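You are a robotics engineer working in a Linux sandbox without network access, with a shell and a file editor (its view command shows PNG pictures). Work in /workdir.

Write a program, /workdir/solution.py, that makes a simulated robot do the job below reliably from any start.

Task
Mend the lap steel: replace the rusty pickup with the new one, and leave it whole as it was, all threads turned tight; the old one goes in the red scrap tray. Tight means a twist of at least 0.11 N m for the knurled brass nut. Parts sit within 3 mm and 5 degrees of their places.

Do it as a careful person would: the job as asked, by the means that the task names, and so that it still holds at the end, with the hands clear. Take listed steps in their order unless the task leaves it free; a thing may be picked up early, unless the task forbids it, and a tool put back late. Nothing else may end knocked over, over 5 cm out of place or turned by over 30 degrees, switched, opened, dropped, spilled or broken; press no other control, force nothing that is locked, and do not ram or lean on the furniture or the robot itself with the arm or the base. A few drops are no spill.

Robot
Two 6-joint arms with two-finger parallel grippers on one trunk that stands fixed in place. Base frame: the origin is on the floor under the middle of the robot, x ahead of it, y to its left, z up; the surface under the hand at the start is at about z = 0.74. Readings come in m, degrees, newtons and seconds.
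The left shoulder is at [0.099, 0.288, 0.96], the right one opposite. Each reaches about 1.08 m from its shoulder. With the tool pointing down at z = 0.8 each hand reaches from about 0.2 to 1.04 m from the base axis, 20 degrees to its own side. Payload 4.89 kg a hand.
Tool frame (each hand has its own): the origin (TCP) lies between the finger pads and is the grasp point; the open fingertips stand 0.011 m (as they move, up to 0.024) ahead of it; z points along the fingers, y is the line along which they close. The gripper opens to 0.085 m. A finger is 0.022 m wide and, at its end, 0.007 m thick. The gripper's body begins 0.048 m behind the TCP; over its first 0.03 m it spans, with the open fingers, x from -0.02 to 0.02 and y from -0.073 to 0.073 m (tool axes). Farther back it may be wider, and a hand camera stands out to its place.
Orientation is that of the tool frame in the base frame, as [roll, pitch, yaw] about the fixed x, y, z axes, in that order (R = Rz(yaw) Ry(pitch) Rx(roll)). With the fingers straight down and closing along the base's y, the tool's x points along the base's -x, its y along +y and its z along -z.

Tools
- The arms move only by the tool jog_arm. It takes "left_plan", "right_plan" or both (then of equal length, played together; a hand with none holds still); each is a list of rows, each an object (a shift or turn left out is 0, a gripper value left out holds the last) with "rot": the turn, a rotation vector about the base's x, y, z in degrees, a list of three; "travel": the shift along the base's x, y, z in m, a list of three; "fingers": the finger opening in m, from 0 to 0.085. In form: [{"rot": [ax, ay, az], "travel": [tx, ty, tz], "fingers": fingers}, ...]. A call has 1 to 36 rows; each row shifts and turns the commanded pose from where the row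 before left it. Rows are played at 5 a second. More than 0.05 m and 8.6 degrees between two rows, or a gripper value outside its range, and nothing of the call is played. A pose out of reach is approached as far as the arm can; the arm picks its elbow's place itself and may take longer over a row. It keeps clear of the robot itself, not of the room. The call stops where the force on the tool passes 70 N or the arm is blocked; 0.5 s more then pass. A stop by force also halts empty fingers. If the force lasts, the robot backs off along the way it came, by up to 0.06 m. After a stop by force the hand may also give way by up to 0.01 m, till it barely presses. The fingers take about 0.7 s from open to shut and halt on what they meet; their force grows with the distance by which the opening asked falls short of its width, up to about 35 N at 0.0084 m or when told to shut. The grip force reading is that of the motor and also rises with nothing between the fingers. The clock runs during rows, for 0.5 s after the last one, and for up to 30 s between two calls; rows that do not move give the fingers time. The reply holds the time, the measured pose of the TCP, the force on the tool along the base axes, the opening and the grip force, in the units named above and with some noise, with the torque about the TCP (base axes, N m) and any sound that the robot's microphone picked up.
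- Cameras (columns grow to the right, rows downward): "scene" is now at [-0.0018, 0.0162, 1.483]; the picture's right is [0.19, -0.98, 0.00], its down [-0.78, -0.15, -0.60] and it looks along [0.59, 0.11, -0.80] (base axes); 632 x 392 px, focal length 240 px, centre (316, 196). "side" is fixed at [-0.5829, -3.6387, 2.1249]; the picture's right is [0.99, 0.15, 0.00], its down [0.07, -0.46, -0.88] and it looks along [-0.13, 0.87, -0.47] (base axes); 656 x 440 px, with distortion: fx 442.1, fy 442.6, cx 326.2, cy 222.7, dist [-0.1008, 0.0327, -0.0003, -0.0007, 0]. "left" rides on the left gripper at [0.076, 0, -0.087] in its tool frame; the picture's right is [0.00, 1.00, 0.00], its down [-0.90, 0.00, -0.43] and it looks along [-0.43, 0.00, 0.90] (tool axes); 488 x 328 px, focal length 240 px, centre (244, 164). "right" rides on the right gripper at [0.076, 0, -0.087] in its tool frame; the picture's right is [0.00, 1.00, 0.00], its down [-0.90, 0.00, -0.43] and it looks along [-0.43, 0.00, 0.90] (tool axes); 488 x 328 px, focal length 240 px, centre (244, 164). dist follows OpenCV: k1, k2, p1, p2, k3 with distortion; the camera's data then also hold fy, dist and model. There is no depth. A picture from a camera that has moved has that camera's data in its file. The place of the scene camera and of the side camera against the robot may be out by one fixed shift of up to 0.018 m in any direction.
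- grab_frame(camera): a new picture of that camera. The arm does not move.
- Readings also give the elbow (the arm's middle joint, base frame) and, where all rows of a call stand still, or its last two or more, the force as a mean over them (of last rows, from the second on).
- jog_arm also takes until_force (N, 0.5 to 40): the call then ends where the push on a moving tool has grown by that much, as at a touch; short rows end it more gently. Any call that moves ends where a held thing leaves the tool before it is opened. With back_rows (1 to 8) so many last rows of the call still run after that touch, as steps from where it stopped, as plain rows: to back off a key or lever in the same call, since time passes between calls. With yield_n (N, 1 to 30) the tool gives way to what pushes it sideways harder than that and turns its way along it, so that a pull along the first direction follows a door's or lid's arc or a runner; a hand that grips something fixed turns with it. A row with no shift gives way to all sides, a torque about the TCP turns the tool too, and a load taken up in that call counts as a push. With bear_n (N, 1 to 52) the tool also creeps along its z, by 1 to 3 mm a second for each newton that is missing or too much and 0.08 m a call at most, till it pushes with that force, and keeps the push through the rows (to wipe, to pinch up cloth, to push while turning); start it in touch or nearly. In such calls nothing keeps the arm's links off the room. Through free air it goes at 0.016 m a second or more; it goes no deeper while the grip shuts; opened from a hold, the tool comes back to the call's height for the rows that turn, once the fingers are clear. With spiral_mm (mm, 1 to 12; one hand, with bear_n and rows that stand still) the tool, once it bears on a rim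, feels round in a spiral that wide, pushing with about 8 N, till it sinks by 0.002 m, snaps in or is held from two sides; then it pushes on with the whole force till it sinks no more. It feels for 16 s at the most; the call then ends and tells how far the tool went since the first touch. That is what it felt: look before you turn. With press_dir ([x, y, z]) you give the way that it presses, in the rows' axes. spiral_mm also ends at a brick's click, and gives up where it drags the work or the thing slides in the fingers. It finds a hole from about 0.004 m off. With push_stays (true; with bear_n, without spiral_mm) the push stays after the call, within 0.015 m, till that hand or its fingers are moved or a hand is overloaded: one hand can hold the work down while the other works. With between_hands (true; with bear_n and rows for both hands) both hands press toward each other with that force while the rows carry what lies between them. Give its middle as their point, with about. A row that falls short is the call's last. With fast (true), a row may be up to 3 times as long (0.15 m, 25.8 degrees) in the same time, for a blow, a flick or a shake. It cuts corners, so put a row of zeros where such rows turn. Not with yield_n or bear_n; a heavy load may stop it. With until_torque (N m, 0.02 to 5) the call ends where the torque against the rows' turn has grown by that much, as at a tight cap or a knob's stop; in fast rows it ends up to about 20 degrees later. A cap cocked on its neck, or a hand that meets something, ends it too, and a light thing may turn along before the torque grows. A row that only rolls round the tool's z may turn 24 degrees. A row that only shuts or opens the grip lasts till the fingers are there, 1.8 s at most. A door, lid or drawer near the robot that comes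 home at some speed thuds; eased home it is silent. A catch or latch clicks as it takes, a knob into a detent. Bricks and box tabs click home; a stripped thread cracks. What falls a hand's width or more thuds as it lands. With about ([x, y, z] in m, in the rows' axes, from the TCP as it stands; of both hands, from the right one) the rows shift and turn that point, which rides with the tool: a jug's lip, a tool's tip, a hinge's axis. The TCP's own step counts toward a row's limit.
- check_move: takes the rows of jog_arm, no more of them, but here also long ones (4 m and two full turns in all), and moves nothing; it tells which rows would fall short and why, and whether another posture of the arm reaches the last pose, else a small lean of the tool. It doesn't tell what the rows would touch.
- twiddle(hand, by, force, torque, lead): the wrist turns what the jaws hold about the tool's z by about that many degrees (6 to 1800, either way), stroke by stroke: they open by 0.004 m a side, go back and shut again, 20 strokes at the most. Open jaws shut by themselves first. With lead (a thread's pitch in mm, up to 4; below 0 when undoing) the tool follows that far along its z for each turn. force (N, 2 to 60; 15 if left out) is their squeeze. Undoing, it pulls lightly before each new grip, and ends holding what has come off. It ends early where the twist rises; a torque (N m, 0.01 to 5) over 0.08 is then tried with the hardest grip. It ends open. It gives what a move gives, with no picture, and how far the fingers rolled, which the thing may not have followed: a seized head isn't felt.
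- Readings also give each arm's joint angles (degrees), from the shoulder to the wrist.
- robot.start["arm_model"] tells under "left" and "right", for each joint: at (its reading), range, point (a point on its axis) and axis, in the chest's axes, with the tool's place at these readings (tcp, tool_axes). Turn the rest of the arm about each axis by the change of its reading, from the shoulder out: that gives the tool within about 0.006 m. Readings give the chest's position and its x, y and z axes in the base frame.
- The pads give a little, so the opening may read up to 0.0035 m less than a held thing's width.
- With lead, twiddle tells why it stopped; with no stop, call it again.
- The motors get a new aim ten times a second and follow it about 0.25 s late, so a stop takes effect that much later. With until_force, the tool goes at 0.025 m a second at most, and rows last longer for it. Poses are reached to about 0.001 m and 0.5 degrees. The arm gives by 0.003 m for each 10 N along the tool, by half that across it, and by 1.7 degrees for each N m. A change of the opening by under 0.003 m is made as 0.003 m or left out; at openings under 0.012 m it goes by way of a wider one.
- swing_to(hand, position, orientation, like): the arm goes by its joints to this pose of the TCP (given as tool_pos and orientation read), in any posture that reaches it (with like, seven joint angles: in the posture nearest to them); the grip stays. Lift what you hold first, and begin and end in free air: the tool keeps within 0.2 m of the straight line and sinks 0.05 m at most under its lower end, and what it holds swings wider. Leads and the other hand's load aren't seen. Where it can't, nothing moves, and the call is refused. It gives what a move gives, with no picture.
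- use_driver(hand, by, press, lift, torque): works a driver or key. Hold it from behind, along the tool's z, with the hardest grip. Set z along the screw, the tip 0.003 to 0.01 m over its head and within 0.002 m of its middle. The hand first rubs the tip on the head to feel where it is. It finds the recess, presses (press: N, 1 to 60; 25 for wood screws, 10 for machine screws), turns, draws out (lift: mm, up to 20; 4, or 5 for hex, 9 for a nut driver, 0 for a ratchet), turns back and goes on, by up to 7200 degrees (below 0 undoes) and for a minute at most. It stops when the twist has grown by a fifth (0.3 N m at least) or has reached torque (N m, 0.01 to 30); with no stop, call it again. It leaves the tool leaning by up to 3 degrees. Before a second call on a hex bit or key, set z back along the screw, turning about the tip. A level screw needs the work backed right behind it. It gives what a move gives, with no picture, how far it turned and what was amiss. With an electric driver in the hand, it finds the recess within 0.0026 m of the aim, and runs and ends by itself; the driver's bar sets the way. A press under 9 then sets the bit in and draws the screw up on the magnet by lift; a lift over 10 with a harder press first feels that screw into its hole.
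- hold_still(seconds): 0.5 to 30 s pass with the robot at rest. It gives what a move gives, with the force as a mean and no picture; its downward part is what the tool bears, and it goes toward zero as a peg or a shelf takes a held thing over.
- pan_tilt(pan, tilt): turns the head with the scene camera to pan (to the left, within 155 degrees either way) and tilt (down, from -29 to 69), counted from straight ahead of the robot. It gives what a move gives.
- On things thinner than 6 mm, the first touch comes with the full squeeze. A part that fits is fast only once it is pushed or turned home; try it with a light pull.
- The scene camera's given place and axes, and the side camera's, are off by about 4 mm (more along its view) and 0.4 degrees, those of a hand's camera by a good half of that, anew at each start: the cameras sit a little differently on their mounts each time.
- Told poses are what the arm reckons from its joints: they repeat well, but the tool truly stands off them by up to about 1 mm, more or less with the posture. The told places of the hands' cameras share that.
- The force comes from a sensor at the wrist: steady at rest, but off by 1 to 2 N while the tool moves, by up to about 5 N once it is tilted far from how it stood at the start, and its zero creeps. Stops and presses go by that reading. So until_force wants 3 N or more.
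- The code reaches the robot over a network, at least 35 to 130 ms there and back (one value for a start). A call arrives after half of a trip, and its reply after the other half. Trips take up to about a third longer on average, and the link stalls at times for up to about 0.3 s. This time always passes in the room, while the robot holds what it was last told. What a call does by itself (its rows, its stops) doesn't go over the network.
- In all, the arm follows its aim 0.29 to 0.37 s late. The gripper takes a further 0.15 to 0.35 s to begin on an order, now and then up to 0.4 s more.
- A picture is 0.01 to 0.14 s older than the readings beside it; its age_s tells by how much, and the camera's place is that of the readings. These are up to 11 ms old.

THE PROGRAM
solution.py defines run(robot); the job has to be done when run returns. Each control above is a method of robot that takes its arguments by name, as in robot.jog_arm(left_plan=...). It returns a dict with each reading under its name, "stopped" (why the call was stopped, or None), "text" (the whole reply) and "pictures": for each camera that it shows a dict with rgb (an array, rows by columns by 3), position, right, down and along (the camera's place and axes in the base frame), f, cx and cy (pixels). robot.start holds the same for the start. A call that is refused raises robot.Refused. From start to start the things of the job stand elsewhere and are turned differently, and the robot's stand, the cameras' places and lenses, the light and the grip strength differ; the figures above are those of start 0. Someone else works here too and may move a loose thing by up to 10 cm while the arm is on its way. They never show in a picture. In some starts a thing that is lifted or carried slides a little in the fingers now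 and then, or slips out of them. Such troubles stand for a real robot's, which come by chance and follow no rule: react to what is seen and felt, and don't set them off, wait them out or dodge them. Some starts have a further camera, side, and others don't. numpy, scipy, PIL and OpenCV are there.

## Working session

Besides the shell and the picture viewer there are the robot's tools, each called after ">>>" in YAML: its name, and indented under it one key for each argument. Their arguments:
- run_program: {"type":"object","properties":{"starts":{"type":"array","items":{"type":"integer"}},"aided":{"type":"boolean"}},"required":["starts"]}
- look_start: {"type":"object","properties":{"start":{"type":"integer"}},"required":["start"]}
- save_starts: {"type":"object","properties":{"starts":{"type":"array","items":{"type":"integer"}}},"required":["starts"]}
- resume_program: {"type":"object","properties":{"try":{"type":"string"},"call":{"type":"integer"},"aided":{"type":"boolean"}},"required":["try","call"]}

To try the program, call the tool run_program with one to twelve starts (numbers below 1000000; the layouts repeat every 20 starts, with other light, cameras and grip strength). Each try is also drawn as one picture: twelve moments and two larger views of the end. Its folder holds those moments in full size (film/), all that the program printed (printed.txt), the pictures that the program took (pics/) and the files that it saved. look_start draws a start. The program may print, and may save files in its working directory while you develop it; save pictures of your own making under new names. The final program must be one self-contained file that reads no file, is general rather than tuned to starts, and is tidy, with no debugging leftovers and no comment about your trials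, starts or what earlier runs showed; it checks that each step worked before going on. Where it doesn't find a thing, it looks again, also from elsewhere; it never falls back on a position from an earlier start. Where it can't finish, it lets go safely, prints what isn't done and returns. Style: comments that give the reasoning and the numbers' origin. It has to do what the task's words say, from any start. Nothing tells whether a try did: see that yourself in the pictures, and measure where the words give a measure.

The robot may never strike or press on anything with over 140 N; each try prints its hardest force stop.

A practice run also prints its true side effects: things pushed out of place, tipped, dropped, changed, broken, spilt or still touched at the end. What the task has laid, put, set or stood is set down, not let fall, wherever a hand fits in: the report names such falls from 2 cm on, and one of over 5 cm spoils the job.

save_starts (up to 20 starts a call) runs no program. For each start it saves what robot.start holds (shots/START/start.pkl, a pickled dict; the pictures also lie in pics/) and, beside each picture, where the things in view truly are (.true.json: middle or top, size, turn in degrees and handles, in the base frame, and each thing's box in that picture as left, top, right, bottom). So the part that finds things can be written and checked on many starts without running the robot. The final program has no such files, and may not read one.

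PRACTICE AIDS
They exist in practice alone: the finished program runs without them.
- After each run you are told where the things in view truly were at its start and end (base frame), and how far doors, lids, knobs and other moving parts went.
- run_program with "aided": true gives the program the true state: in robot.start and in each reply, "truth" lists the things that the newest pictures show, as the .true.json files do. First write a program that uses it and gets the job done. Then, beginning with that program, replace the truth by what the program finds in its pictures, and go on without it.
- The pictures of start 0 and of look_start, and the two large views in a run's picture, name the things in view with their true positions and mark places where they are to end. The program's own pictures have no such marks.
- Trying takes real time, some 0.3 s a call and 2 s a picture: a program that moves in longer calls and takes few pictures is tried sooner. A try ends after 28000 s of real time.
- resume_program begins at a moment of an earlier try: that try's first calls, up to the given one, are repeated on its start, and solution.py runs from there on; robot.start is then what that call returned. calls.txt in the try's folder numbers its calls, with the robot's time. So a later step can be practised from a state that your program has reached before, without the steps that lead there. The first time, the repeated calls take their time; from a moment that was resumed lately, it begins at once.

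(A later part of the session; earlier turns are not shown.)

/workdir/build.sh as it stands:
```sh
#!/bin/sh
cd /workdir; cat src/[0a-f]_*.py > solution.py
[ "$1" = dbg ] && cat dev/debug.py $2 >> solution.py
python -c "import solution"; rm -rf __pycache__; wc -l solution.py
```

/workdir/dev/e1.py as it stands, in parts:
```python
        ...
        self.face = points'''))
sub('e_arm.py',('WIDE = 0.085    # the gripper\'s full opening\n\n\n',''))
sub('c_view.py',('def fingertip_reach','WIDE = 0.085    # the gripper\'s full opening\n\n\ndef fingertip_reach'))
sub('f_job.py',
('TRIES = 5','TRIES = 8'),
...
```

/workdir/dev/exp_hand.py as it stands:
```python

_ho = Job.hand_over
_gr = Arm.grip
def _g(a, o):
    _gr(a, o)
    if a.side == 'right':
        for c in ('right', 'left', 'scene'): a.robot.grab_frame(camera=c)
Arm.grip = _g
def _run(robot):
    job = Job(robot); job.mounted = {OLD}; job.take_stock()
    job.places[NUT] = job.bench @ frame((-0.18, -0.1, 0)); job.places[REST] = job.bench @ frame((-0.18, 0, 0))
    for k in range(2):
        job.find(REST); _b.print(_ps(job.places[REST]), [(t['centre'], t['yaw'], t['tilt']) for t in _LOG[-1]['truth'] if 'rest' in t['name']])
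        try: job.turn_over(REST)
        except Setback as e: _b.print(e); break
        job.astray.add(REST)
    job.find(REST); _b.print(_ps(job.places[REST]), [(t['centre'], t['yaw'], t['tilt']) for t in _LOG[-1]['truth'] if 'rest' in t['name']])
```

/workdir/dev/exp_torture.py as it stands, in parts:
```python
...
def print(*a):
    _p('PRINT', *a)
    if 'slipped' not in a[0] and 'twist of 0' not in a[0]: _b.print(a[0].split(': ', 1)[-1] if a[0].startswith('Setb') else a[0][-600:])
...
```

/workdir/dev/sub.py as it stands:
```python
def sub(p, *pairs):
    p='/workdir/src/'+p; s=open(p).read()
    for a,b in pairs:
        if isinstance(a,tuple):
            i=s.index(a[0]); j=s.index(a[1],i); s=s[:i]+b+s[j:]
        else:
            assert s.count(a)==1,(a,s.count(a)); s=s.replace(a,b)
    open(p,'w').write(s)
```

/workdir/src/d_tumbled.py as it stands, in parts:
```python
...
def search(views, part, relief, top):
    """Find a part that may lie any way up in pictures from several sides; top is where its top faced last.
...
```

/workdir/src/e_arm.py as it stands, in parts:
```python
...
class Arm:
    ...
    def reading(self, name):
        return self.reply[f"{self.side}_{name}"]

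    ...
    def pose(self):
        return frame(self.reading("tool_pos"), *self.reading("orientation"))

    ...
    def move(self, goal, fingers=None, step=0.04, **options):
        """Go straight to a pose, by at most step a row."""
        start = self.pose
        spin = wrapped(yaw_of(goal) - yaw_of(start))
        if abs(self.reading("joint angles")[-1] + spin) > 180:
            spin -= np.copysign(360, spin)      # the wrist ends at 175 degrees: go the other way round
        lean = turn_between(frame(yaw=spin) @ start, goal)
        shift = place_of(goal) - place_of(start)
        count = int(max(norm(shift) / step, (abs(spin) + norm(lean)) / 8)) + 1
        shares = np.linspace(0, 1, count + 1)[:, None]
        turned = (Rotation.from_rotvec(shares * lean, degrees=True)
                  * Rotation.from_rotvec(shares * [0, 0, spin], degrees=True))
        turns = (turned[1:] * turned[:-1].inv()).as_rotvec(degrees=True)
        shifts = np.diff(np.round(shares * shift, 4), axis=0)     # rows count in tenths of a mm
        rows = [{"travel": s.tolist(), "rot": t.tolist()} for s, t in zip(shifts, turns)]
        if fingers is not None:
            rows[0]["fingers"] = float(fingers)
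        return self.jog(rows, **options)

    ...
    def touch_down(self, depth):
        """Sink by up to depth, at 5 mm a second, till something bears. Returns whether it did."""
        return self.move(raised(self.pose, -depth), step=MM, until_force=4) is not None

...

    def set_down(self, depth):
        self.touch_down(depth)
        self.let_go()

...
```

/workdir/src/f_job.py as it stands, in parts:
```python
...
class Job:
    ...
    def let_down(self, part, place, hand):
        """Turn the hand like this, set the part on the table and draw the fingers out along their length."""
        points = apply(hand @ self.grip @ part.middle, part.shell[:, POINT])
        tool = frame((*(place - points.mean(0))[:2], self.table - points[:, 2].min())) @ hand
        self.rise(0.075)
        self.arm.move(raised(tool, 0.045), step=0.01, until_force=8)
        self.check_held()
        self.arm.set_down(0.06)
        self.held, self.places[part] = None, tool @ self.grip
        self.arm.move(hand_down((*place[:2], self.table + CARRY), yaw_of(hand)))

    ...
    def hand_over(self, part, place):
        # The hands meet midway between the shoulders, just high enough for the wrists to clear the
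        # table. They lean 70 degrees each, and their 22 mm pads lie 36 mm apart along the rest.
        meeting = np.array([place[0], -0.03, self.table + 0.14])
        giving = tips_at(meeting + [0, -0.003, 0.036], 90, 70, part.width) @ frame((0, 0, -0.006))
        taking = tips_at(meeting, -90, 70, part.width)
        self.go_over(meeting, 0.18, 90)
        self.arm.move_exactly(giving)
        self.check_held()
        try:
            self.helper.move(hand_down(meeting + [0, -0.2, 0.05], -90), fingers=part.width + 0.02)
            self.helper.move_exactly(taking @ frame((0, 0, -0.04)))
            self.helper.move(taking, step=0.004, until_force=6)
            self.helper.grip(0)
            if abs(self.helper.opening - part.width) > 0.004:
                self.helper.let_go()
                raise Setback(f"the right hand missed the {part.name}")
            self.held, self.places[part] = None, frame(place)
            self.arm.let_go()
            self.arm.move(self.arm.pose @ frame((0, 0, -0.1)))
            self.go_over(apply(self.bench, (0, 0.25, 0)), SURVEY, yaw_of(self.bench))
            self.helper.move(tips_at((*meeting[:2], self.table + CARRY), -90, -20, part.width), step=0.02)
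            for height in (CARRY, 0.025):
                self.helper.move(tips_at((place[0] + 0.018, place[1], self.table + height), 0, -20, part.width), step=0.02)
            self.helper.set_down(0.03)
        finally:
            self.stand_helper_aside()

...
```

View /workdir/runs/026_start23/film.png

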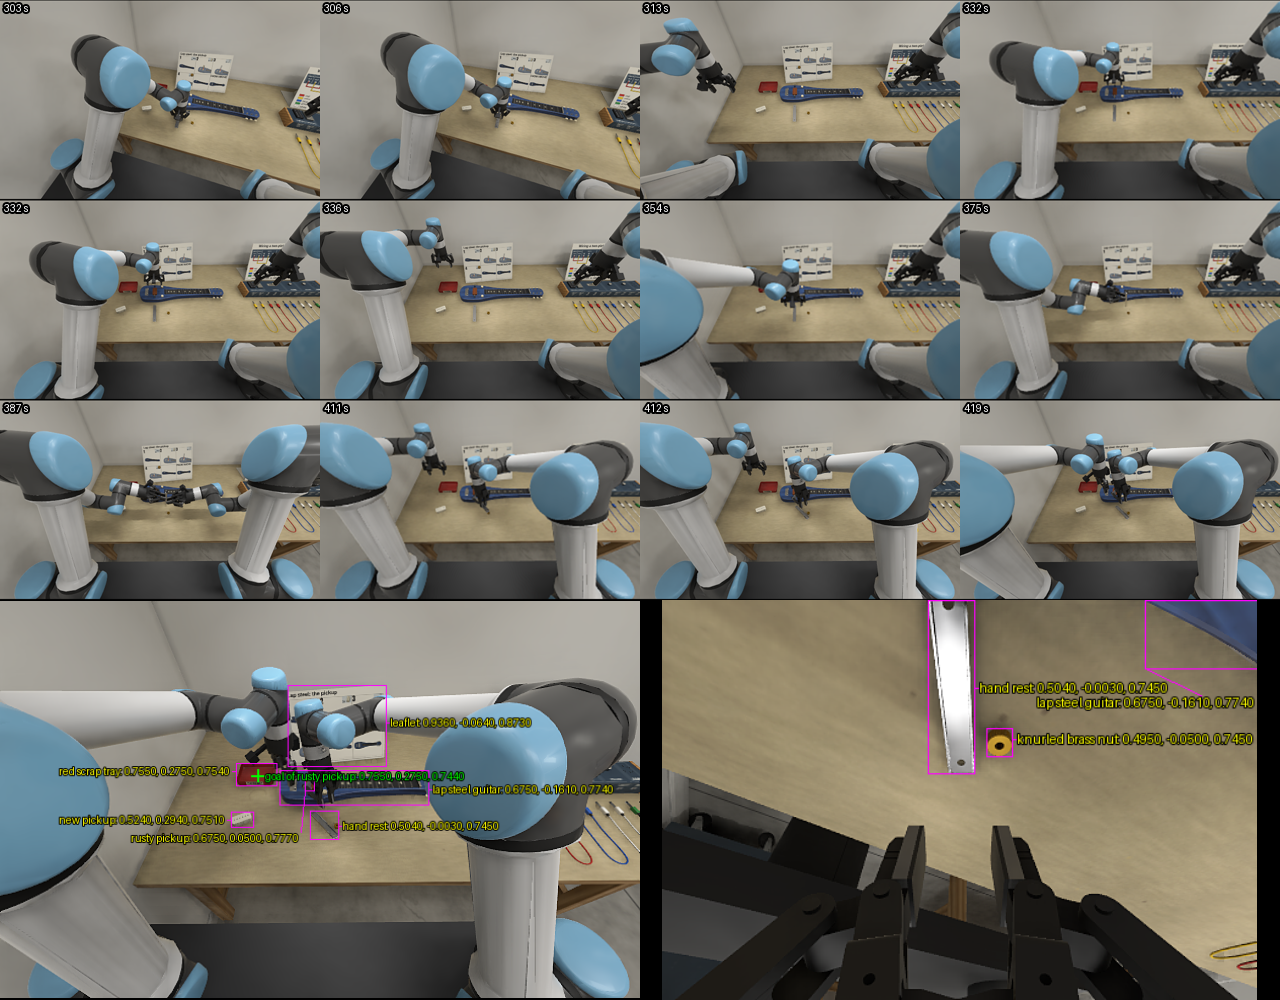

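```bash
cd /workdir/dev; python - <<'E'
from sub import sub
sub('e_arm.py',
("""        if abs(self.reading("joint angles")[-1] + spin) > 180:
""","""        wrist = self.reading("joint angles")[-1] * (1 if self.side == "left" else -1)
        if abs(wrist + spin) > 180:
"""),
("""    def set_down(self, depth):
        self.touch_down(depth)
""","""    def set_down(self, table):
        self.touch_down(self.pose[2, 3] - table)
"""))
sub('f_job.py',("self.arm.set_down(0.06)","self.arm.set_down(self.table)"),("self.helper.set_down(0.03)","self.helper.set_down(self.table)"))
E
cd ..; ./build.sh dbg dev/exp_hand.py
```

```text
1464 solution.py
```

>>> resume_program:
  try: "023_start23"
  call: 83
  aided: true

```text
start 23: the program ran to its end; ended at 512 s after 121 calls; force stops 0; side effects: none; picture: runs/027_start23/film.png
truly, at the start (base frame, m): new pickup middle [0.524, 0.294, 0.751], turned -155.0 degrees; hand rest middle [0.675, 0.05, 0.796], turned -90.0 degrees; knurled brass nut middle [0.617, 0.05, 0.806], turned -90.0 degrees; rusty pickup middle [0.675, 0.05, 0.777], turned -90.0 degrees; scrap top [0.755, 0.275, 0.744], turned -90.0 degrees; lap steel guitar middle [0.675, -0.161, 0.774], turned -90.0 degrees; leaflet middle [0.936, -0.064, 0.873], turned -83.0 degrees; red scrap tray middle [0.755, 0.275, 0.754], turned -90.0 degrees
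truly, at the end (base frame, m): new pickup middle [0.524, 0.294, 0.751], turned -155.0 degrees; hand rest middle [0.492, 0.049, 0.745], turned -90.0 degrees; knurled brass nut middle [0.495, -0.05, 0.745], turned -90.0 degrees; rusty pickup middle [0.675, 0.05, 0.777], turned -90.0 degrees; scrap top [0.755, 0.275, 0.744], turned -90.0 degrees; lap steel guitar middle [0.675, -0.161, 0.774], turned -90.0 degrees; red scrap tray middle [0.755, 0.275, 0.754], turned -90.0 degrees; yellow lead middle [0.43, -0.728, 0.743]; yellow plug middle [0.561, -0.701, 0.746], turned -90.0 degrees
[494.4, 49.3, 740.4] yaw 0.3 tilt 0.0 [([0.495, 0.049, 0.745], -90.0, 0)]
[493.5, 49.0, 749.9] yaw 179.7 tilt 179.1 [([0.493, 0.049, 0.745], 90.0, 180)]
[492.0, 48.6, 740.6] yaw -0.2 tilt 0.0 [([0.492, 0.049, 0.745], -90.0, 0)]
```

```bash
cd /workdir; grep -B1 'attempt put the rusty' runs/023_start30/out.txt | cut -c1-100
```

```text
#83 jog_arm  t=302.7 p=[0.3948, 0.0493, 0.7914] o=[-180.0, 0.3, -179.3] F=[0.2, -0.2, -0.2] T=[0.02,
>> attempt put the rusty pickup in the scrap tray
```

>>> resume_program:
  try: "023_start30"
  call: 83
  aided: true

```text
start 30: the program ran to its end; ended at 512 s after 121 calls; force stops 0; side effects: none; picture: runs/028_start30/film.png
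truly, at the start (base frame, m): new pickup middle [0.458, 0.172, 0.751], turned -174.0 degrees; hand rest middle [0.575, 0.05, 0.796], turned -90.0 degrees; knurled brass nut middle [0.517, 0.05, 0.806], turned -90.0 degrees; rusty pickup middle [0.575, 0.05, 0.777], turned -90.0 degrees; scrap top [0.591, 0.297, 0.744], turned 131.0 degrees; red scrap tray middle [0.591, 0.297, 0.754], turned 131.0 degrees; lap steel guitar middle [0.575, -0.161, 0.774], turned -90.0 degrees; leaflet middle [0.851, -0.062, 0.873], turned -93.0 degrees
truly, at the end (base frame, m): new pickup middle [0.458, 0.172, 0.751], turned -174.0 degrees; hand rest middle [0.391, 0.05, 0.745], turned -90.0 degrees; knurled brass nut middle [0.395, -0.051, 0.745], turned -91.0 degrees; rusty pickup middle [0.575, 0.05, 0.777], turned -90.0 degrees; scrap top [0.591, 0.297, 0.744], turned 131.0 degrees; lap steel guitar middle [0.575, -0.161, 0.774], turned -90.0 degrees; red scrap tray middle [0.591, 0.297, 0.754], turned 131.0 degrees; yellow plug middle [0.461, -0.701, 0.746], turned -90.0 degrees; yellow lead middle [0.33, -0.728, 0.743]; yellow plug middle [0.461, -0.755, 0.746], turned -90.0 degrees
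[394.1, 48.8, 740.3] yaw 0.6 tilt 0.0 [([0.394, 0.049, 0.745], -90.0, 0)]
[393.0, 49.2, 749.7] yaw -179.8 tilt 179.8 [([0.393, 0.049, 0.745], 90.0, 180)]
[391.0, 49.6, 740.5] yaw 0.3 tilt 0.0 [([0.391, 0.05, 0.745], -90.0, 0)]
```

```bash
cd /workdir && sed -n '/>> turn_over/,/>> find/p' runs/028_start30/out.txt | sed 's/ T=\[[^]]*\]//; s/ jog_arm//; s/ w=.*J=/ J=/' | cut -c1-200 | head -36
```

```text
>> turn_over hand rest
#33  t=352.4 p=[0.3677, 0.0489, 0.8802] o=[-179.8, 0.2, -179.7] F=[-0.3, -0.1, 0.2] w=0.0852 g=0.1    
#34  t=353.4 p=[0.368, 0.0477, 0.861] o=[-179.9, 0.1, -179.2] F=[0.0, 0.0, 0.6] w=0.0852 g=0.1    
#35 {'until_force': 6} t=357.1 p=[0.3679, 0.049, 0.8045] o=[-180.0, 19.8, -179.5] F=[-0.2, -0.4, 1.1] J=[40.8, 20.2, 0.0, 134.0, 169.3, 102.9, 39.6]   
#36  t=358.0 p=[0.3677, 0.0489, 0.8035] o=[-180.0, 19.8, -179.5] F=[0.1, -0.4, 1.5] J=[40.8, 20.3, 0.0, 134.0, 169.5, 102.9, 39.6]   
#37  t=359.0 p=[0.3677, 0.0489, 0.8045] o=[-180.0, 19.8, -179.5] F=[0.0, -0.7, 1.0] J=[40.8, 20.2, 0.0, 134.0, 169.3, 102.9, 39.6]   
#38 {'until_force': 6} t=361.5 p=[0.3679, 0.0485, 0.7701] o=[-180.0, 19.8, -179.5] F=[0.5, -0.4, 1.5] J=[40.8, 26.2, 0.0, 134.4, 175.8, 102.9, 39.6]   
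>> take_hold hand rest 0.036
#39  t=363.0 p=[0.3677, 0.0487, 0.7699] o=[180.0, 20.2, -179.5] F=[0.0, -0.4, 1.1] J=[40.9, 26.3, 0.0, 134.6, 176.3, 103.2, 39.6]   
#40 {'until_force': 6} t=364.8 p=[0.3678, 0.0483, 0.7856] o=[179.9, 20.1, -179.5] F=[0.4, -0.7, -0.2] J=[41.0, 23.5, 0.0, 134.3, 173.2, 103.2, 39.7]   
>> hand_over hand rest [0.3941, 0.0488, 0.745]
#41  t=366.3 p=[0.3674, 0.0481, 0.9204] o=[180.0, 20.1, -179.5] F=[0.5, -0.6, -0.4] J=[41.0, 3.6, 0.0, 128.5, 147.3, 103.2, 39.8]   
#42  t=369.8 p=[0.3944, -0.0298, 0.9205] o=[-180.0, -0.3, -90.1] F=[-0.2, 0.2, -0.7] w=0.022 g=30.5    
#43  t=372.4 p=[0.3943, -0.0042, 0.9276] o=[180.0, -69.6, -90.0] F=[0.8, -0.9, 2.7] J=[10.4, 24.2, 0.0, 141.0, 191.0, 22.8, 117.7]   
#44  t=373.3 p=[0.3939, -0.0043, 0.9262] o=[180.0, -70.1, -90.0] F=[0.2, -0.6, 3.5] J=[10.3, 25.0, 0.0, 141.1, 192.3, 22.4, 118.0]   
#45  t=374.2 p=[0.3939, -0.0044, 0.9271] o=[180.0, -70.0, -90.0] F=[0.2, -0.8, 3.4] J=[10.3, 24.8, 0.0, 141.1, 192.1, 22.4, 118.0]   
#46 R  t=377.4 p=[0.3942, -0.2298, 0.9303] o=[-179.9, 0.0, 90.2] F=[0.1, -0.1, 0.4] w=0.042 g=0.1    
#47 R  t=379.9 p=[0.3937, -0.0906, 0.902] o=[-179.4, -69.9, 89.3] F=[0.5, -1.3, -1.1] J=[-5.6, 11.4, 0.0, 147.5, 144.3, 20.8, 74.6]   
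#48 R {'until_force': 6} t=382.8 p=[0.3943, -0.0526, 0.8897] o=[-179.4, -70.0, 89.3] F=[-0.2, -0.8, -0.8] J=[1.0, 22.6, 0.0, 146.7, 172.3, 20.1, 93.5]   
#49 R  t=384.3 p=[0.394, -0.0525, 0.8896] o=[-179.8, -70.0, 89.7] F=[-0.2, -0.5, -0.3] J=[1.0, 22.7, 0.0, 146.7, 172.5, 20.0, 93.4]   
#53  t=385.9 p=[0.394, -0.0044, 0.9271] o=[-179.9, -70.0, -90.1] F=[0.7, -0.4, 4.1] J=[10.3, 24.9, 0.0, 141.1, 192.2, 22.4, 118.1]   
#54  t=387.2 p=[0.3939, 0.0236, 0.938] o=[-179.9, -70.1, -90.1] F=[0.3, -1.2, 3.7] J=[5.8, 17.7, 0.0, 143.9, 177.4, 20.7, 106.8]   
#55  t=388.6 p=[0.3938, 0.1177, 0.9715] o=[-179.7, -70.2, -90.1] F=[0.8, -0.9, 3.6] J=[-10.5, -6.1, 0.0, 142.7, 110.2, 22.2, 61.7]   
#56  t=393.5 p=[0.5745, 0.2996, 0.9716] o=[179.9, 0.0, -180.0] F=[-0.6, -0.3, 0.2] w=0.0852 g=0.0    
#57  t=394.4 p=[0.574, 0.3002, 0.9605] o=[179.9, 0.0, -179.9] F=[-0.1, -0.1, 0.4] w=0.0852 g=0.1    
#58 R  t=397.5 p=[0.3946, -0.0217, 0.8837] o=[179.7, 19.9, 90.3] F=[-0.4, -0.9, 0.6] J=[42.1, 20.6, 0.0, 104.2, 111.5, 104.9, 133.4]   
#59 R  t=400.7 p=[0.4038, 0.0486, 0.8823] o=[-179.7, 19.9, 179.8] F=[0.8, -0.9, -0.2] J=[46.5, 19.7, 0.0, 114.6, 148.1, 104.5, 45.0]   
#60 R  t=402.4 p=[0.4039, 0.0491, 0.7883] o=[179.9, 19.8, -180.0] F=[1.1, -0.7, 0.3] J=[46.3, 30.7, 0.0, 117.7, 162.5, 104.1, 44.5]   
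#61 R {'until_force': 4} t=408.1 p=[0.4042, 0.0492, 0.7663] o=[179.9, 19.8, -179.9] F=[1.6, -0.3, 0.5] J=[46.3, 33.6, 0.0, 117.7, 165.4, 104.1, 44.5]  stopped in row 26 (right hand): the force on the 
#62 R  t=409.5 p=[0.4035, 0.0491, 0.7663] o=[179.9, 20.0, -179.9] F=[0.5, -0.2, 0.3] J=[46.5, 33.6, 0.0, 117.9, 165.7, 104.3, 44.6]   
#66 R  t=411.2 p=[0.3932, 0.0491, 0.7943] o=[179.9, 20.1, -179.9] F=[1.1, -0.4, -1.0] J=[47.3, 29.5, 0.0, 118.5, 162.0, 104.5, 45.4]   
#67 R  t=413.6 p=[0.3932, 0.0485, 1.101] o=[179.8, 0.0, 180.0] F=[0.1, -0.4, 0.0] w=0.0304 g=0.1    
#68 R  t=417.1 p=[0.4196, -0.4799, 1.0994] o=[179.9, 0.0, 180.0] F=[0.5, -0.1, 0.2] w=0.0304 g=0.1    
>> find hand rest
>> turn_over hand rest
#76  t=433.4 p=[0.3664, 0.0489, 0.9305] o=[179.9, 0.0, -179.7] F=[0.4, 0.0, -0.2] w=0.0852 g=0.0    
```

```bash
cd /workdir; ./build.sh dbg dev/exp_torture.py; cat > dev/tort.py <<'E'
import sys,glob,re,ast
import numpy as np
full='-v' in sys.argv
for d in sorted(sum([glob.glob(f'/workdir/runs/{a}' if 'start' in a else f'/workdir/runs/{a}_start*') for a in sys.argv[1:]], []), key=lambda d: int(d.split('start')[-1])):
    out=[]; n=''
    for l in open(d+'/out.txt').read().split('\n'):
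        if l.startswith('#'): n=l.split()[0]
        if l.startswith('INJECT'): out.append(f"\n  {n} DROP {l.split()[1]}")
        elif l.startswith('<< look_round'):
            m=re.search(r'tilt (\S+) (\S+)',l); last=f'({float(m[1]):.0f}° q{float(m[2]):.2f}' if m else '(None'
        elif l.startswith('   TRUE'):
            m=re.match(r'   TRUE (.*) err (.*)',l); t=ast.literal_eval(m[1]); e=ast.literal_eval(m[2])
            bad = t and e and (np.linalg.norm(e)>3 or abs(t[4]-float(last[1:].split('°')[0]))>10)
            out.append(last+(f' @{",".join(str(int(x)) for x in t[2])}' if t else '')+(f' !!{n} true {t[4]}° err {e}' if bad else '')+')')
        elif re.match(r'>> (lay_out|turn_over|hand_over)',l): out.append(l.split()[1])
        elif l.startswith('PRINT') and 'slipped' not in l: out.append(f"[{n} {l[6:].split(': ',1)[-1][:48] if 'mended' not in l else 'OK'}]".replace('The nut took a twist of',''))
    print('==',d.split('/')[-1],*out)
E
```

```text
1479 solution.py
```

>>> run_program:
  starts: [4,5,6,7,8,9,10,11]
  aided: true

```text
start 4: the program ran to its end; ended at 1065 s after 476 calls; force stops 0; side effects: none; picture: runs/029_start4/film.png
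truly, at the start (base frame, m): new pickup middle [0.511, 0.177, 0.751], turned -16.0 degrees; hand rest middle [0.675, 0.1, 0.796], turned -90.0 degrees; knurled brass nut middle [0.617, 0.1, 0.806], turned -90.0 degrees; rusty pickup middle [0.675, 0.1, 0.777], turned -90.0 degrees; scrap top [0.755, 0.325, 0.744], turned -90.0 degrees; lap steel guitar middle [0.675, -0.111, 0.774], turned -90.0 degrees; red scrap tray middle [0.755, 0.325, 0.754], turned -90.0 degrees; leaflet middle [0.963, -0.072, 0.873], turned -93.0 degrees
truly, at the end (base frame, m): new pickup middle [0.674, 0.1, 0.777], turned -90.0 degrees; hand rest middle [0.675, 0.099, 0.796], turned -90.0 degrees; knurled brass nut middle [0.616, 0.1, 0.806], turned -61.0 degrees; rusty pickup middle [0.754, 0.326, 0.755], turned -93.0 degrees; scrap top [0.755, 0.325, 0.744], turned -90.0 degrees; lap steel guitar middle [0.675, -0.111, 0.774], turned -90.0 degrees; red scrap tray middle [0.755, 0.325, 0.754], turned -90.0 degrees; leaflet middle [0.963, -0.072, 0.873], turned -93.0 degrees; yellow lead middle [0.43, -0.678, 0.743]; yellow plug middle [0.561, -0.651, 0.746], turned -90.0 degrees; yellow plug middle [0.561, -0.705, 0.746], turned -90.0 degrees
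The lap steel is mended, and the rusty pickup lies in the scrap tray.

start 5: the program ran to its end; ended at 918 s after 388 calls; force stops 0; side effects: none; picture: runs/029_start5/film.png
truly, at the start (base frame, m): new pickup middle [0.356, -0.004, 0.751], turned -167.0 degrees; hand rest middle [0.575, 0.05, 0.796], turned -90.0 degrees; knurled brass nut middle [0.517, 0.05, 0.806], turned -90.0 degrees; rusty pickup middle [0.575, 0.05, 0.777], turned -90.0 degrees; scrap top [0.655, 0.275, 0.744], turned -90.0 degrees; lap steel guitar middle [0.575, -0.161, 0.774], turned -90.0 degrees; leaflet middle [0.833, -0.12, 0.873], turned -98.0 degrees; red scrap tray middle [0.655, 0.275, 0.754], turned -90.0 degrees
truly, at the end (base frame, m): new pickup middle [0.574, 0.05, 0.777], turned -90.0 degrees; hand rest middle [0.574, 0.05, 0.796], turned -90.0 degrees; knurled brass nut middle [0.516, 0.05, 0.806], turned -13.0 degrees; rusty pickup middle [0.66, 0.275, 0.755], turned -94.0 degrees; scrap top [0.66, 0.274, 0.744], turned -89.0 degrees; lap steel guitar middle [0.574, -0.161, 0.774], turned -90.0 degrees; red scrap tray middle [0.66, 0.274, 0.754], turned -89.0 degrees; leaflet middle [0.833, -0.12, 0.873], turned -98.0 degrees; yellow plug middle [0.461, -0.701, 0.746], turned -90.0 degrees; yellow lead middle [0.33, -0.728, 0.743]; yellow plug middle [0.461, -0.755, 0.746], turned -90.0 degrees
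The lap steel is mended, and the rusty pickup lies in the scrap tray.

start 6: the program ran to its end; ended at 1194 s after 561 calls; force stops 0; side effects: none; picture: runs/029_start6/film.png
truly, at the start (base frame, m): new pickup middle [0.524, -0.013, 0.751], turned 27.0 degrees; hand rest middle [0.675, 0.05, 0.796], turned -90.0 degrees; knurled brass nut middle [0.617, 0.05, 0.806], turned -90.0 degrees; rusty pickup middle [0.675, 0.05, 0.777], turned -90.0 degrees; scrap top [0.643, 0.328, 0.744], turned -48.0 degrees; red scrap tray middle [0.643, 0.328, 0.754], turned -48.0 degrees; lap steel guitar middle [0.675, -0.161, 0.774], turned -90.0 degrees; leaflet middle [0.96, 0.104, 0.873], turned -90.0 degrees
truly, at the end (base frame, m): new pickup middle [0.675, 0.05, 0.777], turned 90.0 degrees; hand rest middle [0.675, 0.05, 0.796], turned -90.0 degrees; knurled brass nut middle [0.616, 0.05, 0.806], turned -57.0 degrees; rusty pickup middle [0.641, 0.331, 0.755], turned -48.0 degrees; scrap top [0.643, 0.328, 0.744], turned -48.0 degrees; lap steel guitar middle [0.674, -0.161, 0.774], turned -90.0 degrees; red scrap tray middle [0.643, 0.328, 0.754], turned -48.0 degrees; leaflet middle [0.96, 0.104, 0.873], turned -90.0 degrees; yellow lead middle [0.43, -0.728, 0.743]; yellow plug middle [0.561, -0.701, 0.746], turned -90.0 degrees
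the brass nut is no longer where it was.
the brass nut doesn't show in its place.
the brass nut doesn't show in its place.
The lap steel is mended, and the rusty pickup lies in the scrap tray.

start 7: the program ran to its end; ended at 772 s after 305 calls; force stops 0; side effects: none; picture: runs/029_start7/film.png
truly, at the start (base frame, m): new pickup middle [0.449, 0.067, 0.751], turned 89.0 degrees; hand rest middle [0.675, 0.05, 0.796], turned -90.0 degrees; knurled brass nut middle [0.617, 0.05, 0.806], turned -90.0 degrees; rusty pickup middle [0.675, 0.05, 0.777], turned -90.0 degrees; scrap top [0.755, 0.275, 0.744], turned -90.0 degrees; red scrap tray middle [0.755, 0.275, 0.754], turned -90.0 degrees; lap steel guitar middle [0.675, -0.161, 0.774], turned -90.0 degrees; leaflet middle [0.898, -0.128, 0.873], turned -90.0 degrees
truly, at the end (base frame, m): new pickup middle [0.673, 0.05, 0.777], turned 90.0 degrees; hand rest middle [0.673, 0.05, 0.796], turned -90.0 degrees; knurled brass nut middle [0.616, 0.05, 0.806], turned -21.0 degrees; rusty pickup middle [0.754, 0.274, 0.755], turned -93.0 degrees; scrap top [0.755, 0.275, 0.744], turned -90.0 degrees; lap steel guitar middle [0.674, -0.16, 0.774], turned -90.0 degrees; red scrap tray middle [0.755, 0.275, 0.754], turned -90.0 degrees; leaflet middle [0.898, -0.128, 0.873], turned -90.0 degrees; yellow lead middle [0.43, -0.728, 0.743]; yellow plug middle [0.561, -0.701, 0.746], turned -90.0 degrees
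The lap steel is mended, and the rusty pickup lies in the scrap tray.

start 8: the program ran to its end; ended at 748 s after 311 calls; force stops 0; side effects: none; picture: runs/029_start8/film.png
truly, at the start (base frame, m): new pickup middle [0.423, 0.121, 0.751], turned -110.0 degrees; hand rest middle [0.575, 0.05, 0.796], turned -90.0 degrees; knurled brass nut middle [0.517, 0.05, 0.806], turned -90.0 degrees; rusty pickup middle [0.575, 0.05, 0.777], turned -90.0 degrees; scrap top [0.655, 0.275, 0.744], turned -90.0 degrees; lap steel guitar middle [0.575, -0.161, 0.774], turned -90.0 degrees; red scrap tray middle [0.655, 0.275, 0.754], turned -90.0 degrees; leaflet middle [0.856, 0.008, 0.873], turned -88.0 degrees
truly, at the end (base frame, m): new pickup middle [0.574, 0.05, 0.777], turned -90.0 degrees; hand rest middle [0.573, 0.05, 0.796], turned -90.0 degrees; knurled brass nut middle [0.516, 0.05, 0.806], turned -114.0 degrees; rusty pickup middle [0.654, 0.275, 0.755], turned -93.0 degrees; scrap top [0.655, 0.275, 0.744], turned -90.0 degrees; lap steel guitar middle [0.574, -0.16, 0.774], turned -90.0 degrees; red scrap tray middle [0.655, 0.275, 0.754], turned -90.0 degrees; leaflet middle [0.856, 0.008, 0.873], turned -88.0 degrees; yellow plug middle [0.461, -0.701, 0.746], turned -90.0 degrees; yellow lead middle [0.33, -0.728, 0.743]; yellow plug middle [0.461, -0.755, 0.746], turned -90.0 degrees
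The lap steel is mended, and the rusty pickup lies in the scrap tray.

start 9: the program ran to its end; ended at 1262 s after 597 calls; force stops 0; side effects: none; picture: runs/029_start9/film.png
truly, at the start (base frame, m): new pickup middle [0.469, 0.293, 0.751], turned -74.0 degrees; hand rest middle [0.625, 0.05, 0.796], turned -90.0 degrees; knurled brass nut middle [0.567, 0.05, 0.806], turned -90.0 degrees; rusty pickup middle [0.625, 0.05, 0.777], turned -90.0 degrees; scrap top [0.705, 0.275, 0.744], turned -90.0 degrees; lap steel guitar middle [0.625, -0.161, 0.774], turned -90.0 degrees; red scrap tray middle [0.705, 0.275, 0.754], turned -90.0 degrees; leaflet middle [0.882, 0.083, 0.873], turned -92.0 degrees
truly, at the end (base frame, m): new pickup middle [0.624, 0.05, 0.777], turned -90.0 degrees; hand rest middle [0.624, 0.05, 0.796], turned -90.0 degrees; knurled brass nut middle [0.566, 0.05, 0.806], turned -122.0 degrees; rusty pickup middle [0.706, 0.275, 0.755], turned -94.0 degrees; scrap top [0.705, 0.275, 0.744], turned -90.0 degrees; lap steel guitar middle [0.624, -0.161, 0.774], turned -90.0 degrees; leaflet middle [0.882, 0.083, 0.873], turned -92.0 degrees; red scrap tray middle [0.705, 0.275, 0.754], turned -90.0 degrees; yellow plug middle [0.511, -0.701, 0.746], turned -90.0 degrees; yellow lead middle [0.38, -0.728, 0.743]
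the hand met something on its way.
the hand rest is no longer where it was.
The lap steel is mended, and the rusty pickup lies in the scrap tray.

start 10: the program ran to its end; ended at 1038 s after 500 calls; force stops 0; side effects: ls scrap was pushed out of place; picture: runs/029_start10/film.png
truly, at the start (base frame, m): new pickup middle [0.458, 0.172, 0.751], turned -174.0 degrees; hand rest middle [0.575, 0.05, 0.796], turned -90.0 degrees; knurled brass nut middle [0.517, 0.05, 0.806], turned -90.0 degrees; rusty pickup middle [0.575, 0.05, 0.777], turned -90.0 degrees; scrap top [0.591, 0.297, 0.744], turned 131.0 degrees; lap steel guitar middle [0.575, -0.161, 0.774], turned -90.0 degrees; red scrap tray middle [0.591, 0.297, 0.754], turned 131.0 degrees; leaflet middle [0.851, -0.062, 0.873], turned -93.0 degrees
truly, at the end (base frame, m): new pickup middle [0.458, 0.172, 0.751], turned -174.0 degrees; hand rest middle [0.395, 0.05, 0.745], turned -90.0 degrees; knurled brass nut middle [0.393, -0.05, 0.745], turned 142.0 degrees; rusty pickup middle [0.567, 0.305, 0.761], turned 44.0 degrees; scrap top [0.566, 0.254, 0.763], turned 134.0 degrees; red scrap tray middle [0.569, 0.256, 0.773], turned 134.0 degrees; yellow plug middle [0.461, -0.701, 0.746], turned -90.0 degrees; yellow lead middle [0.33, -0.728, 0.743]; yellow plug middle [0.461, -0.755, 0.746], turned -90.0 degrees
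the brass nut is no longer where it was.
the hand met something on its way.
the pickup came down on the tray's rim.
the pickup came down on the tray's rim.
the pickup came down on the tray's rim.
the hand met something on its way.
Stopped: 8 tries came to nothing. Not done: put the rusty pickup in the scrap tray; fit the new pickup; put the hand rest back; run the nut down; tighten the nut; check the whole.

start 11: the program ran to its end; ended at 1200 s after 535 calls; force stops 0; side effects: none; picture: runs/029_start11/film.png
truly, at the start (base frame, m): new pickup middle [0.509, 0.262, 0.751], turned 118.0 degrees; hand rest middle [0.575, 0.05, 0.796], turned -90.0 degrees; knurled brass nut middle [0.517, 0.05, 0.806], turned -90.0 degrees; rusty pickup middle [0.575, 0.05, 0.777], turned -90.0 degrees; scrap top [0.655, 0.275, 0.744], turned -90.0 degrees; red scrap tray middle [0.655, 0.275, 0.754], turned -90.0 degrees; lap steel guitar middle [0.575, -0.161, 0.774], turned -90.0 degrees; leaflet middle [0.859, 0.035, 0.873], turned -88.0 degrees
truly, at the end (base frame, m): new pickup middle [0.574, 0.051, 0.777], turned 90.0 degrees; hand rest middle [0.575, 0.05, 0.796], turned -90.0 degrees; knurled brass nut middle [0.516, 0.05, 0.806], turned -59.0 degrees; rusty pickup middle [0.654, 0.276, 0.755], turned -90.0 degrees; scrap top [0.655, 0.275, 0.744], turned -90.0 degrees; lap steel guitar middle [0.574, -0.161, 0.774], turned -90.0 degrees; red scrap tray middle [0.655, 0.275, 0.754], turned -90.0 degrees; leaflet middle [0.859, 0.035, 0.873], turned -88.0 degrees; yellow plug middle [0.461, -0.701, 0.746], turned -90.0 degrees; yellow lead middle [0.33, -0.728, 0.743]; yellow plug middle [0.461, -0.755, 0.746], turned -90.0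 degrees
the hand rest is no longer where it was.
the nut slides down over the stud, so it is upside down.
The lap steel is mended, and the rusty pickup lies in the scrap tray.
```

```bash
cd /workdir; python dev/tort.py 029
```

```text
== 029_start4 (1° q0.83 @-164,77,10) 
  #44 DROP brass (2° q0.99 @-138,-66,5) 
  #119 DROP rusty (5° q0.88 @0,0,36) 
  #140 DROP rusty (0° q0.99 @20,56,60) (1° q0.98 @20,56,60) 
  #197 DROP new (None @-118,28,16) (89° q0.98 @-118,28,16) lay_out (1° q0.82 @-179,109,10) 
  #250 DROP new (39° q1.00 @-102,42,29) (40° q0.97 @-102,42,29) lay_out (1° q0.81 @-180,100,10) 
  #324 DROP hand (0° q0.91 @-181,-201,4) 
  #343 DROP hand (0° q0.99 @-152,-169,4) (2° q0.89 @-152,-169,4) 
  #395 DROP brass (4° q0.95 @-103,-58,4) (11° q0.82 @-103,-58,4 !!#411 true 0° err [-0.0, -0.5, 0.4]) [#461  0.21 N m.] [#474 OK]
== 029_start5 (1° q0.90 @-219,-54,11) 
  #46 DROP brass (2° q0.94 @-101,35,5) 
  #122 DROP rusty (89° q0.96 @64,117,17) (99° q0.83 @64,117,17) lay_out 
  #146 DROP rusty (179° q0.97 @-16,-6,47) lay_out (179° q1.00 @-180,-301,11) turn_over (90° q0.95 @-180,-293,17) lay_out (0° q1.00 @-180,-281,11) 
  #316 DROP brass (3° q0.95 @-172,75,5) [#373  0.27 N m.] [#386 OK]
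== 029_start6 (0° q0.92 @-151,-63,11) 
  #50 DROP brass (3° q0.98 @-137,63,5) 
  #97 DROP hand (178° q0.89 @-38,-32,41) (180° q0.84 @-38,-32,41) lay_out 
  #123 DROP hand (102° q0.82 @-110,-139,31) lay_out (179° q0.86 @-171,-183,5) turn_over hand_over (103° q0.77 @-185,-168,11 !!#175 true 90° err [0.3, -2.5, -0.7]) lay_out (179° q0.82 @-187,-177,5) turn_over hand_over (3° q0.91 @-189,-177,5) (3° q0.96 @-178,-297,5) 
  #293 DROP rusty (5° q0.92 @0,0,37) 
  #313 DROP rusty (4° q0.95 @0,0,37) 
  #363 DROP new (0° q0.92 @-151,-64,11) [#431 the brass nut is no longer where it was.] (7° q0.94 @-221,50,5) (2° q0.96 @-221,50,5) 
  #457 DROP brass (4° q0.94 @-104,24,5) [#520  0.28 N m.] [#533 the brass nut doesn't show in its place.] [#546 the brass nut doesn't show in its place.] [#559 OK]
== 029_start7 (1° q0.92 @-226,16,12) 
  #44 DROP brass (2° q0.98 @-102,-33,5) 
  #65 DROP brass (4° q0.95 @-101,-34,5) 
  #173 DROP new (2° q0.75 @-118,7,11) (0° q0.86 @-118,7,11) [#290  0.27 N m.] [#303 OK]
== 029_start8 (1° q0.77 @-151,71,12) 
  #73 DROP hand (2° q0.89 @1,0,57) 
  #91 DROP hand (2° q0.86 @0,0,57) 
  #169 DROP new (10° q0.92 @-6,0,42) lay_out 
  #187 DROP new (0° q0.89 @-12,10,47) [#296  0.30 N m.] [#309 OK]
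== 029_start9 (0° q0.79 @-155,243,11) 
  #43 DROP brass (4° q0.98 @-174,-96,5) (4° q0.94 @-184,-101,5) 
  #112 DROP hand (1° q0.77 @0,0,56) 
  #130 DROP hand (2° q0.79 @0,0,56) 
  #178 DROP rusty (4° q0.90 @1,0,37) 
  #198 DROP rusty (9° q0.96 @-4,0,42) lay_out (0° q1.00 @-180,100,11) (1° q0.84 @-108,169,11) 
  #286 DROP new (177° q0.92 @-12,-11,47) lay_out 
  #306 DROP new (90° q0.97 @-15,14,53) (89° q0.94 @-15,14,53) lay_out (89° q0.97 @-181,86,17) lay_out (90° q0.88 @-180,85,17) lay_out (0° q0.81 @-181,97,11) [#394 the hand met something on its way.] (1° q0.81 @-178,99,11) (2° q0.82 @-179,-2,5) [#450 the hand rest is no longer where it was.] (7° q0.88 @-169,91,5) (0° q0.89 @-169,91,5) (5° q0.92 @-169,92,5) 
  #519 DROP brass (4° q0.90 @-156,-85,5) (3° q0.92 @-156,-85,5) [#582  0.27 N m.] [#595 OK]
== 029_start10 (1° q0.85 @-117,122,11) 
  #45 DROP brass (1° q1.00 @-181,-101,5) 
  #66 DROP brass (4° q0.83 @-173,-128,5 !!#76 true 180° err [0.5, -0.5, -0.7]) (3° q0.88 @-181,-100,5 !!#99 true 180° err [0.8, 0.2, -0.7]) [#103 the brass nut is no longer where it was.] (11° q0.84 @-141,-155,5 !!#113 true 180° err [0.3, -0.3, -0.1]) (2° q0.94 @-141,-155,5 !!#119 true 180° err [-0.1, -0.2, -0.1]) 
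  #159 DROP hand (0° q0.90 @-182,3,5) (2° q0.88 @-181,-1,5) 
  #200 DROP hand (2° q0.96 @-185,-194,5) 
  #251 DROP rusty (110° q0.80 @12,160,17 !!#261 true 90° err [3.9, 3.3, 1.1]) (90° q0.92 @12,160,17) [#274 the hand met something on its way.] (99° q0.84 @12,160,17) lay_out 
  #289 DROP rusty (176° q0.91 @-50,90,48) lay_out (179° q0.99 @-180,-200,11) turn_over (90° q0.86 @-182,-191,17) lay_out (0° q0.99 @-182,-179,11) [#389 the pickup came down on the tray's rim.] [#399 the pickup came down on the tray's rim.] [#410 the pickup came down on the tray's rim.] (55° q0.34 @-9,254,22 !!#419 true 159° err [-1.1, 0.2, 6.4]) (None @-9,254,22) (None @-9,254,22) (52° q0.35 @-9,254,22 !!#438 true 159° err [-0.6, -0.6, 6.2]) (120° q0.67 @-9,254,22 !!#444 true 159° err [4.9, 3.7, 7.0]) (122° q0.40 @-9,254,22 !!#450 true 159° err [-1.8, -2.0, 8.2]) (120° q0.63 @-9,254,22 !!#456 true 159° err [4.0, 5.1, 10.2]) (None @-9,254,22) (None @-9,254,22) (None @-9,254,22) (66° q0.57 @-9,254,22 !!#480 true 159° err [3.8, 6.0, 5.6]) (121° q0.63 @-9,254,22 !!#486 true 159° err [5.2, 3.8, 8.5]) (117° q0.72 @-9,254,22 !!#492 true 159° err [2.9, 5.0, 7.0]) [#498 the hand met something on its way.] [#498 8 tries came to nothing. Not done: put the rusty]
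== 029_start11 (1° q0.74 @-66,212,11) 
  #96 DROP rusty (4° q0.92 @-1,0,37) 
  #117 DROP rusty (1° q0.99 @30,103,47) (1° q0.98 @30,103,47) 
  #175 DROP new (1° q1.00 @-29,103,47) (1° q0.84 @-29,103,47) 
  #202 DROP new (0° q0.93 @-5,20,47) [#243 the hand rest is no longer where it was.] (5° q0.83 @-274,33,5) (0° q0.91 @-274,33,5) 
  #267 DROP hand (3° q0.92 @-274,34,5) 
  #285 DROP hand (0° q0.91 @-273,35,5) 
  #333 DROP brass (9° q0.90 @-36,-31,41 !!#343 true 180° err [-0.0, 0.8, -0.1]) lay_out (3° q0.98) [#390 the nut slides down over the stud, so it is upsi] lay_out 
  #390 DROP brass (166° q0.90 @-58,0,66 !!#400 true 180° err [-0.6, -0.9, -0.4]) lay_out (179° q1.00 @-180,-98,5) turn_over (90° q0.85 @-179,-94,10) lay_out (2° q0.99 @-179,-86,5) [#520  0.30 N m.] [#533 OK]
```

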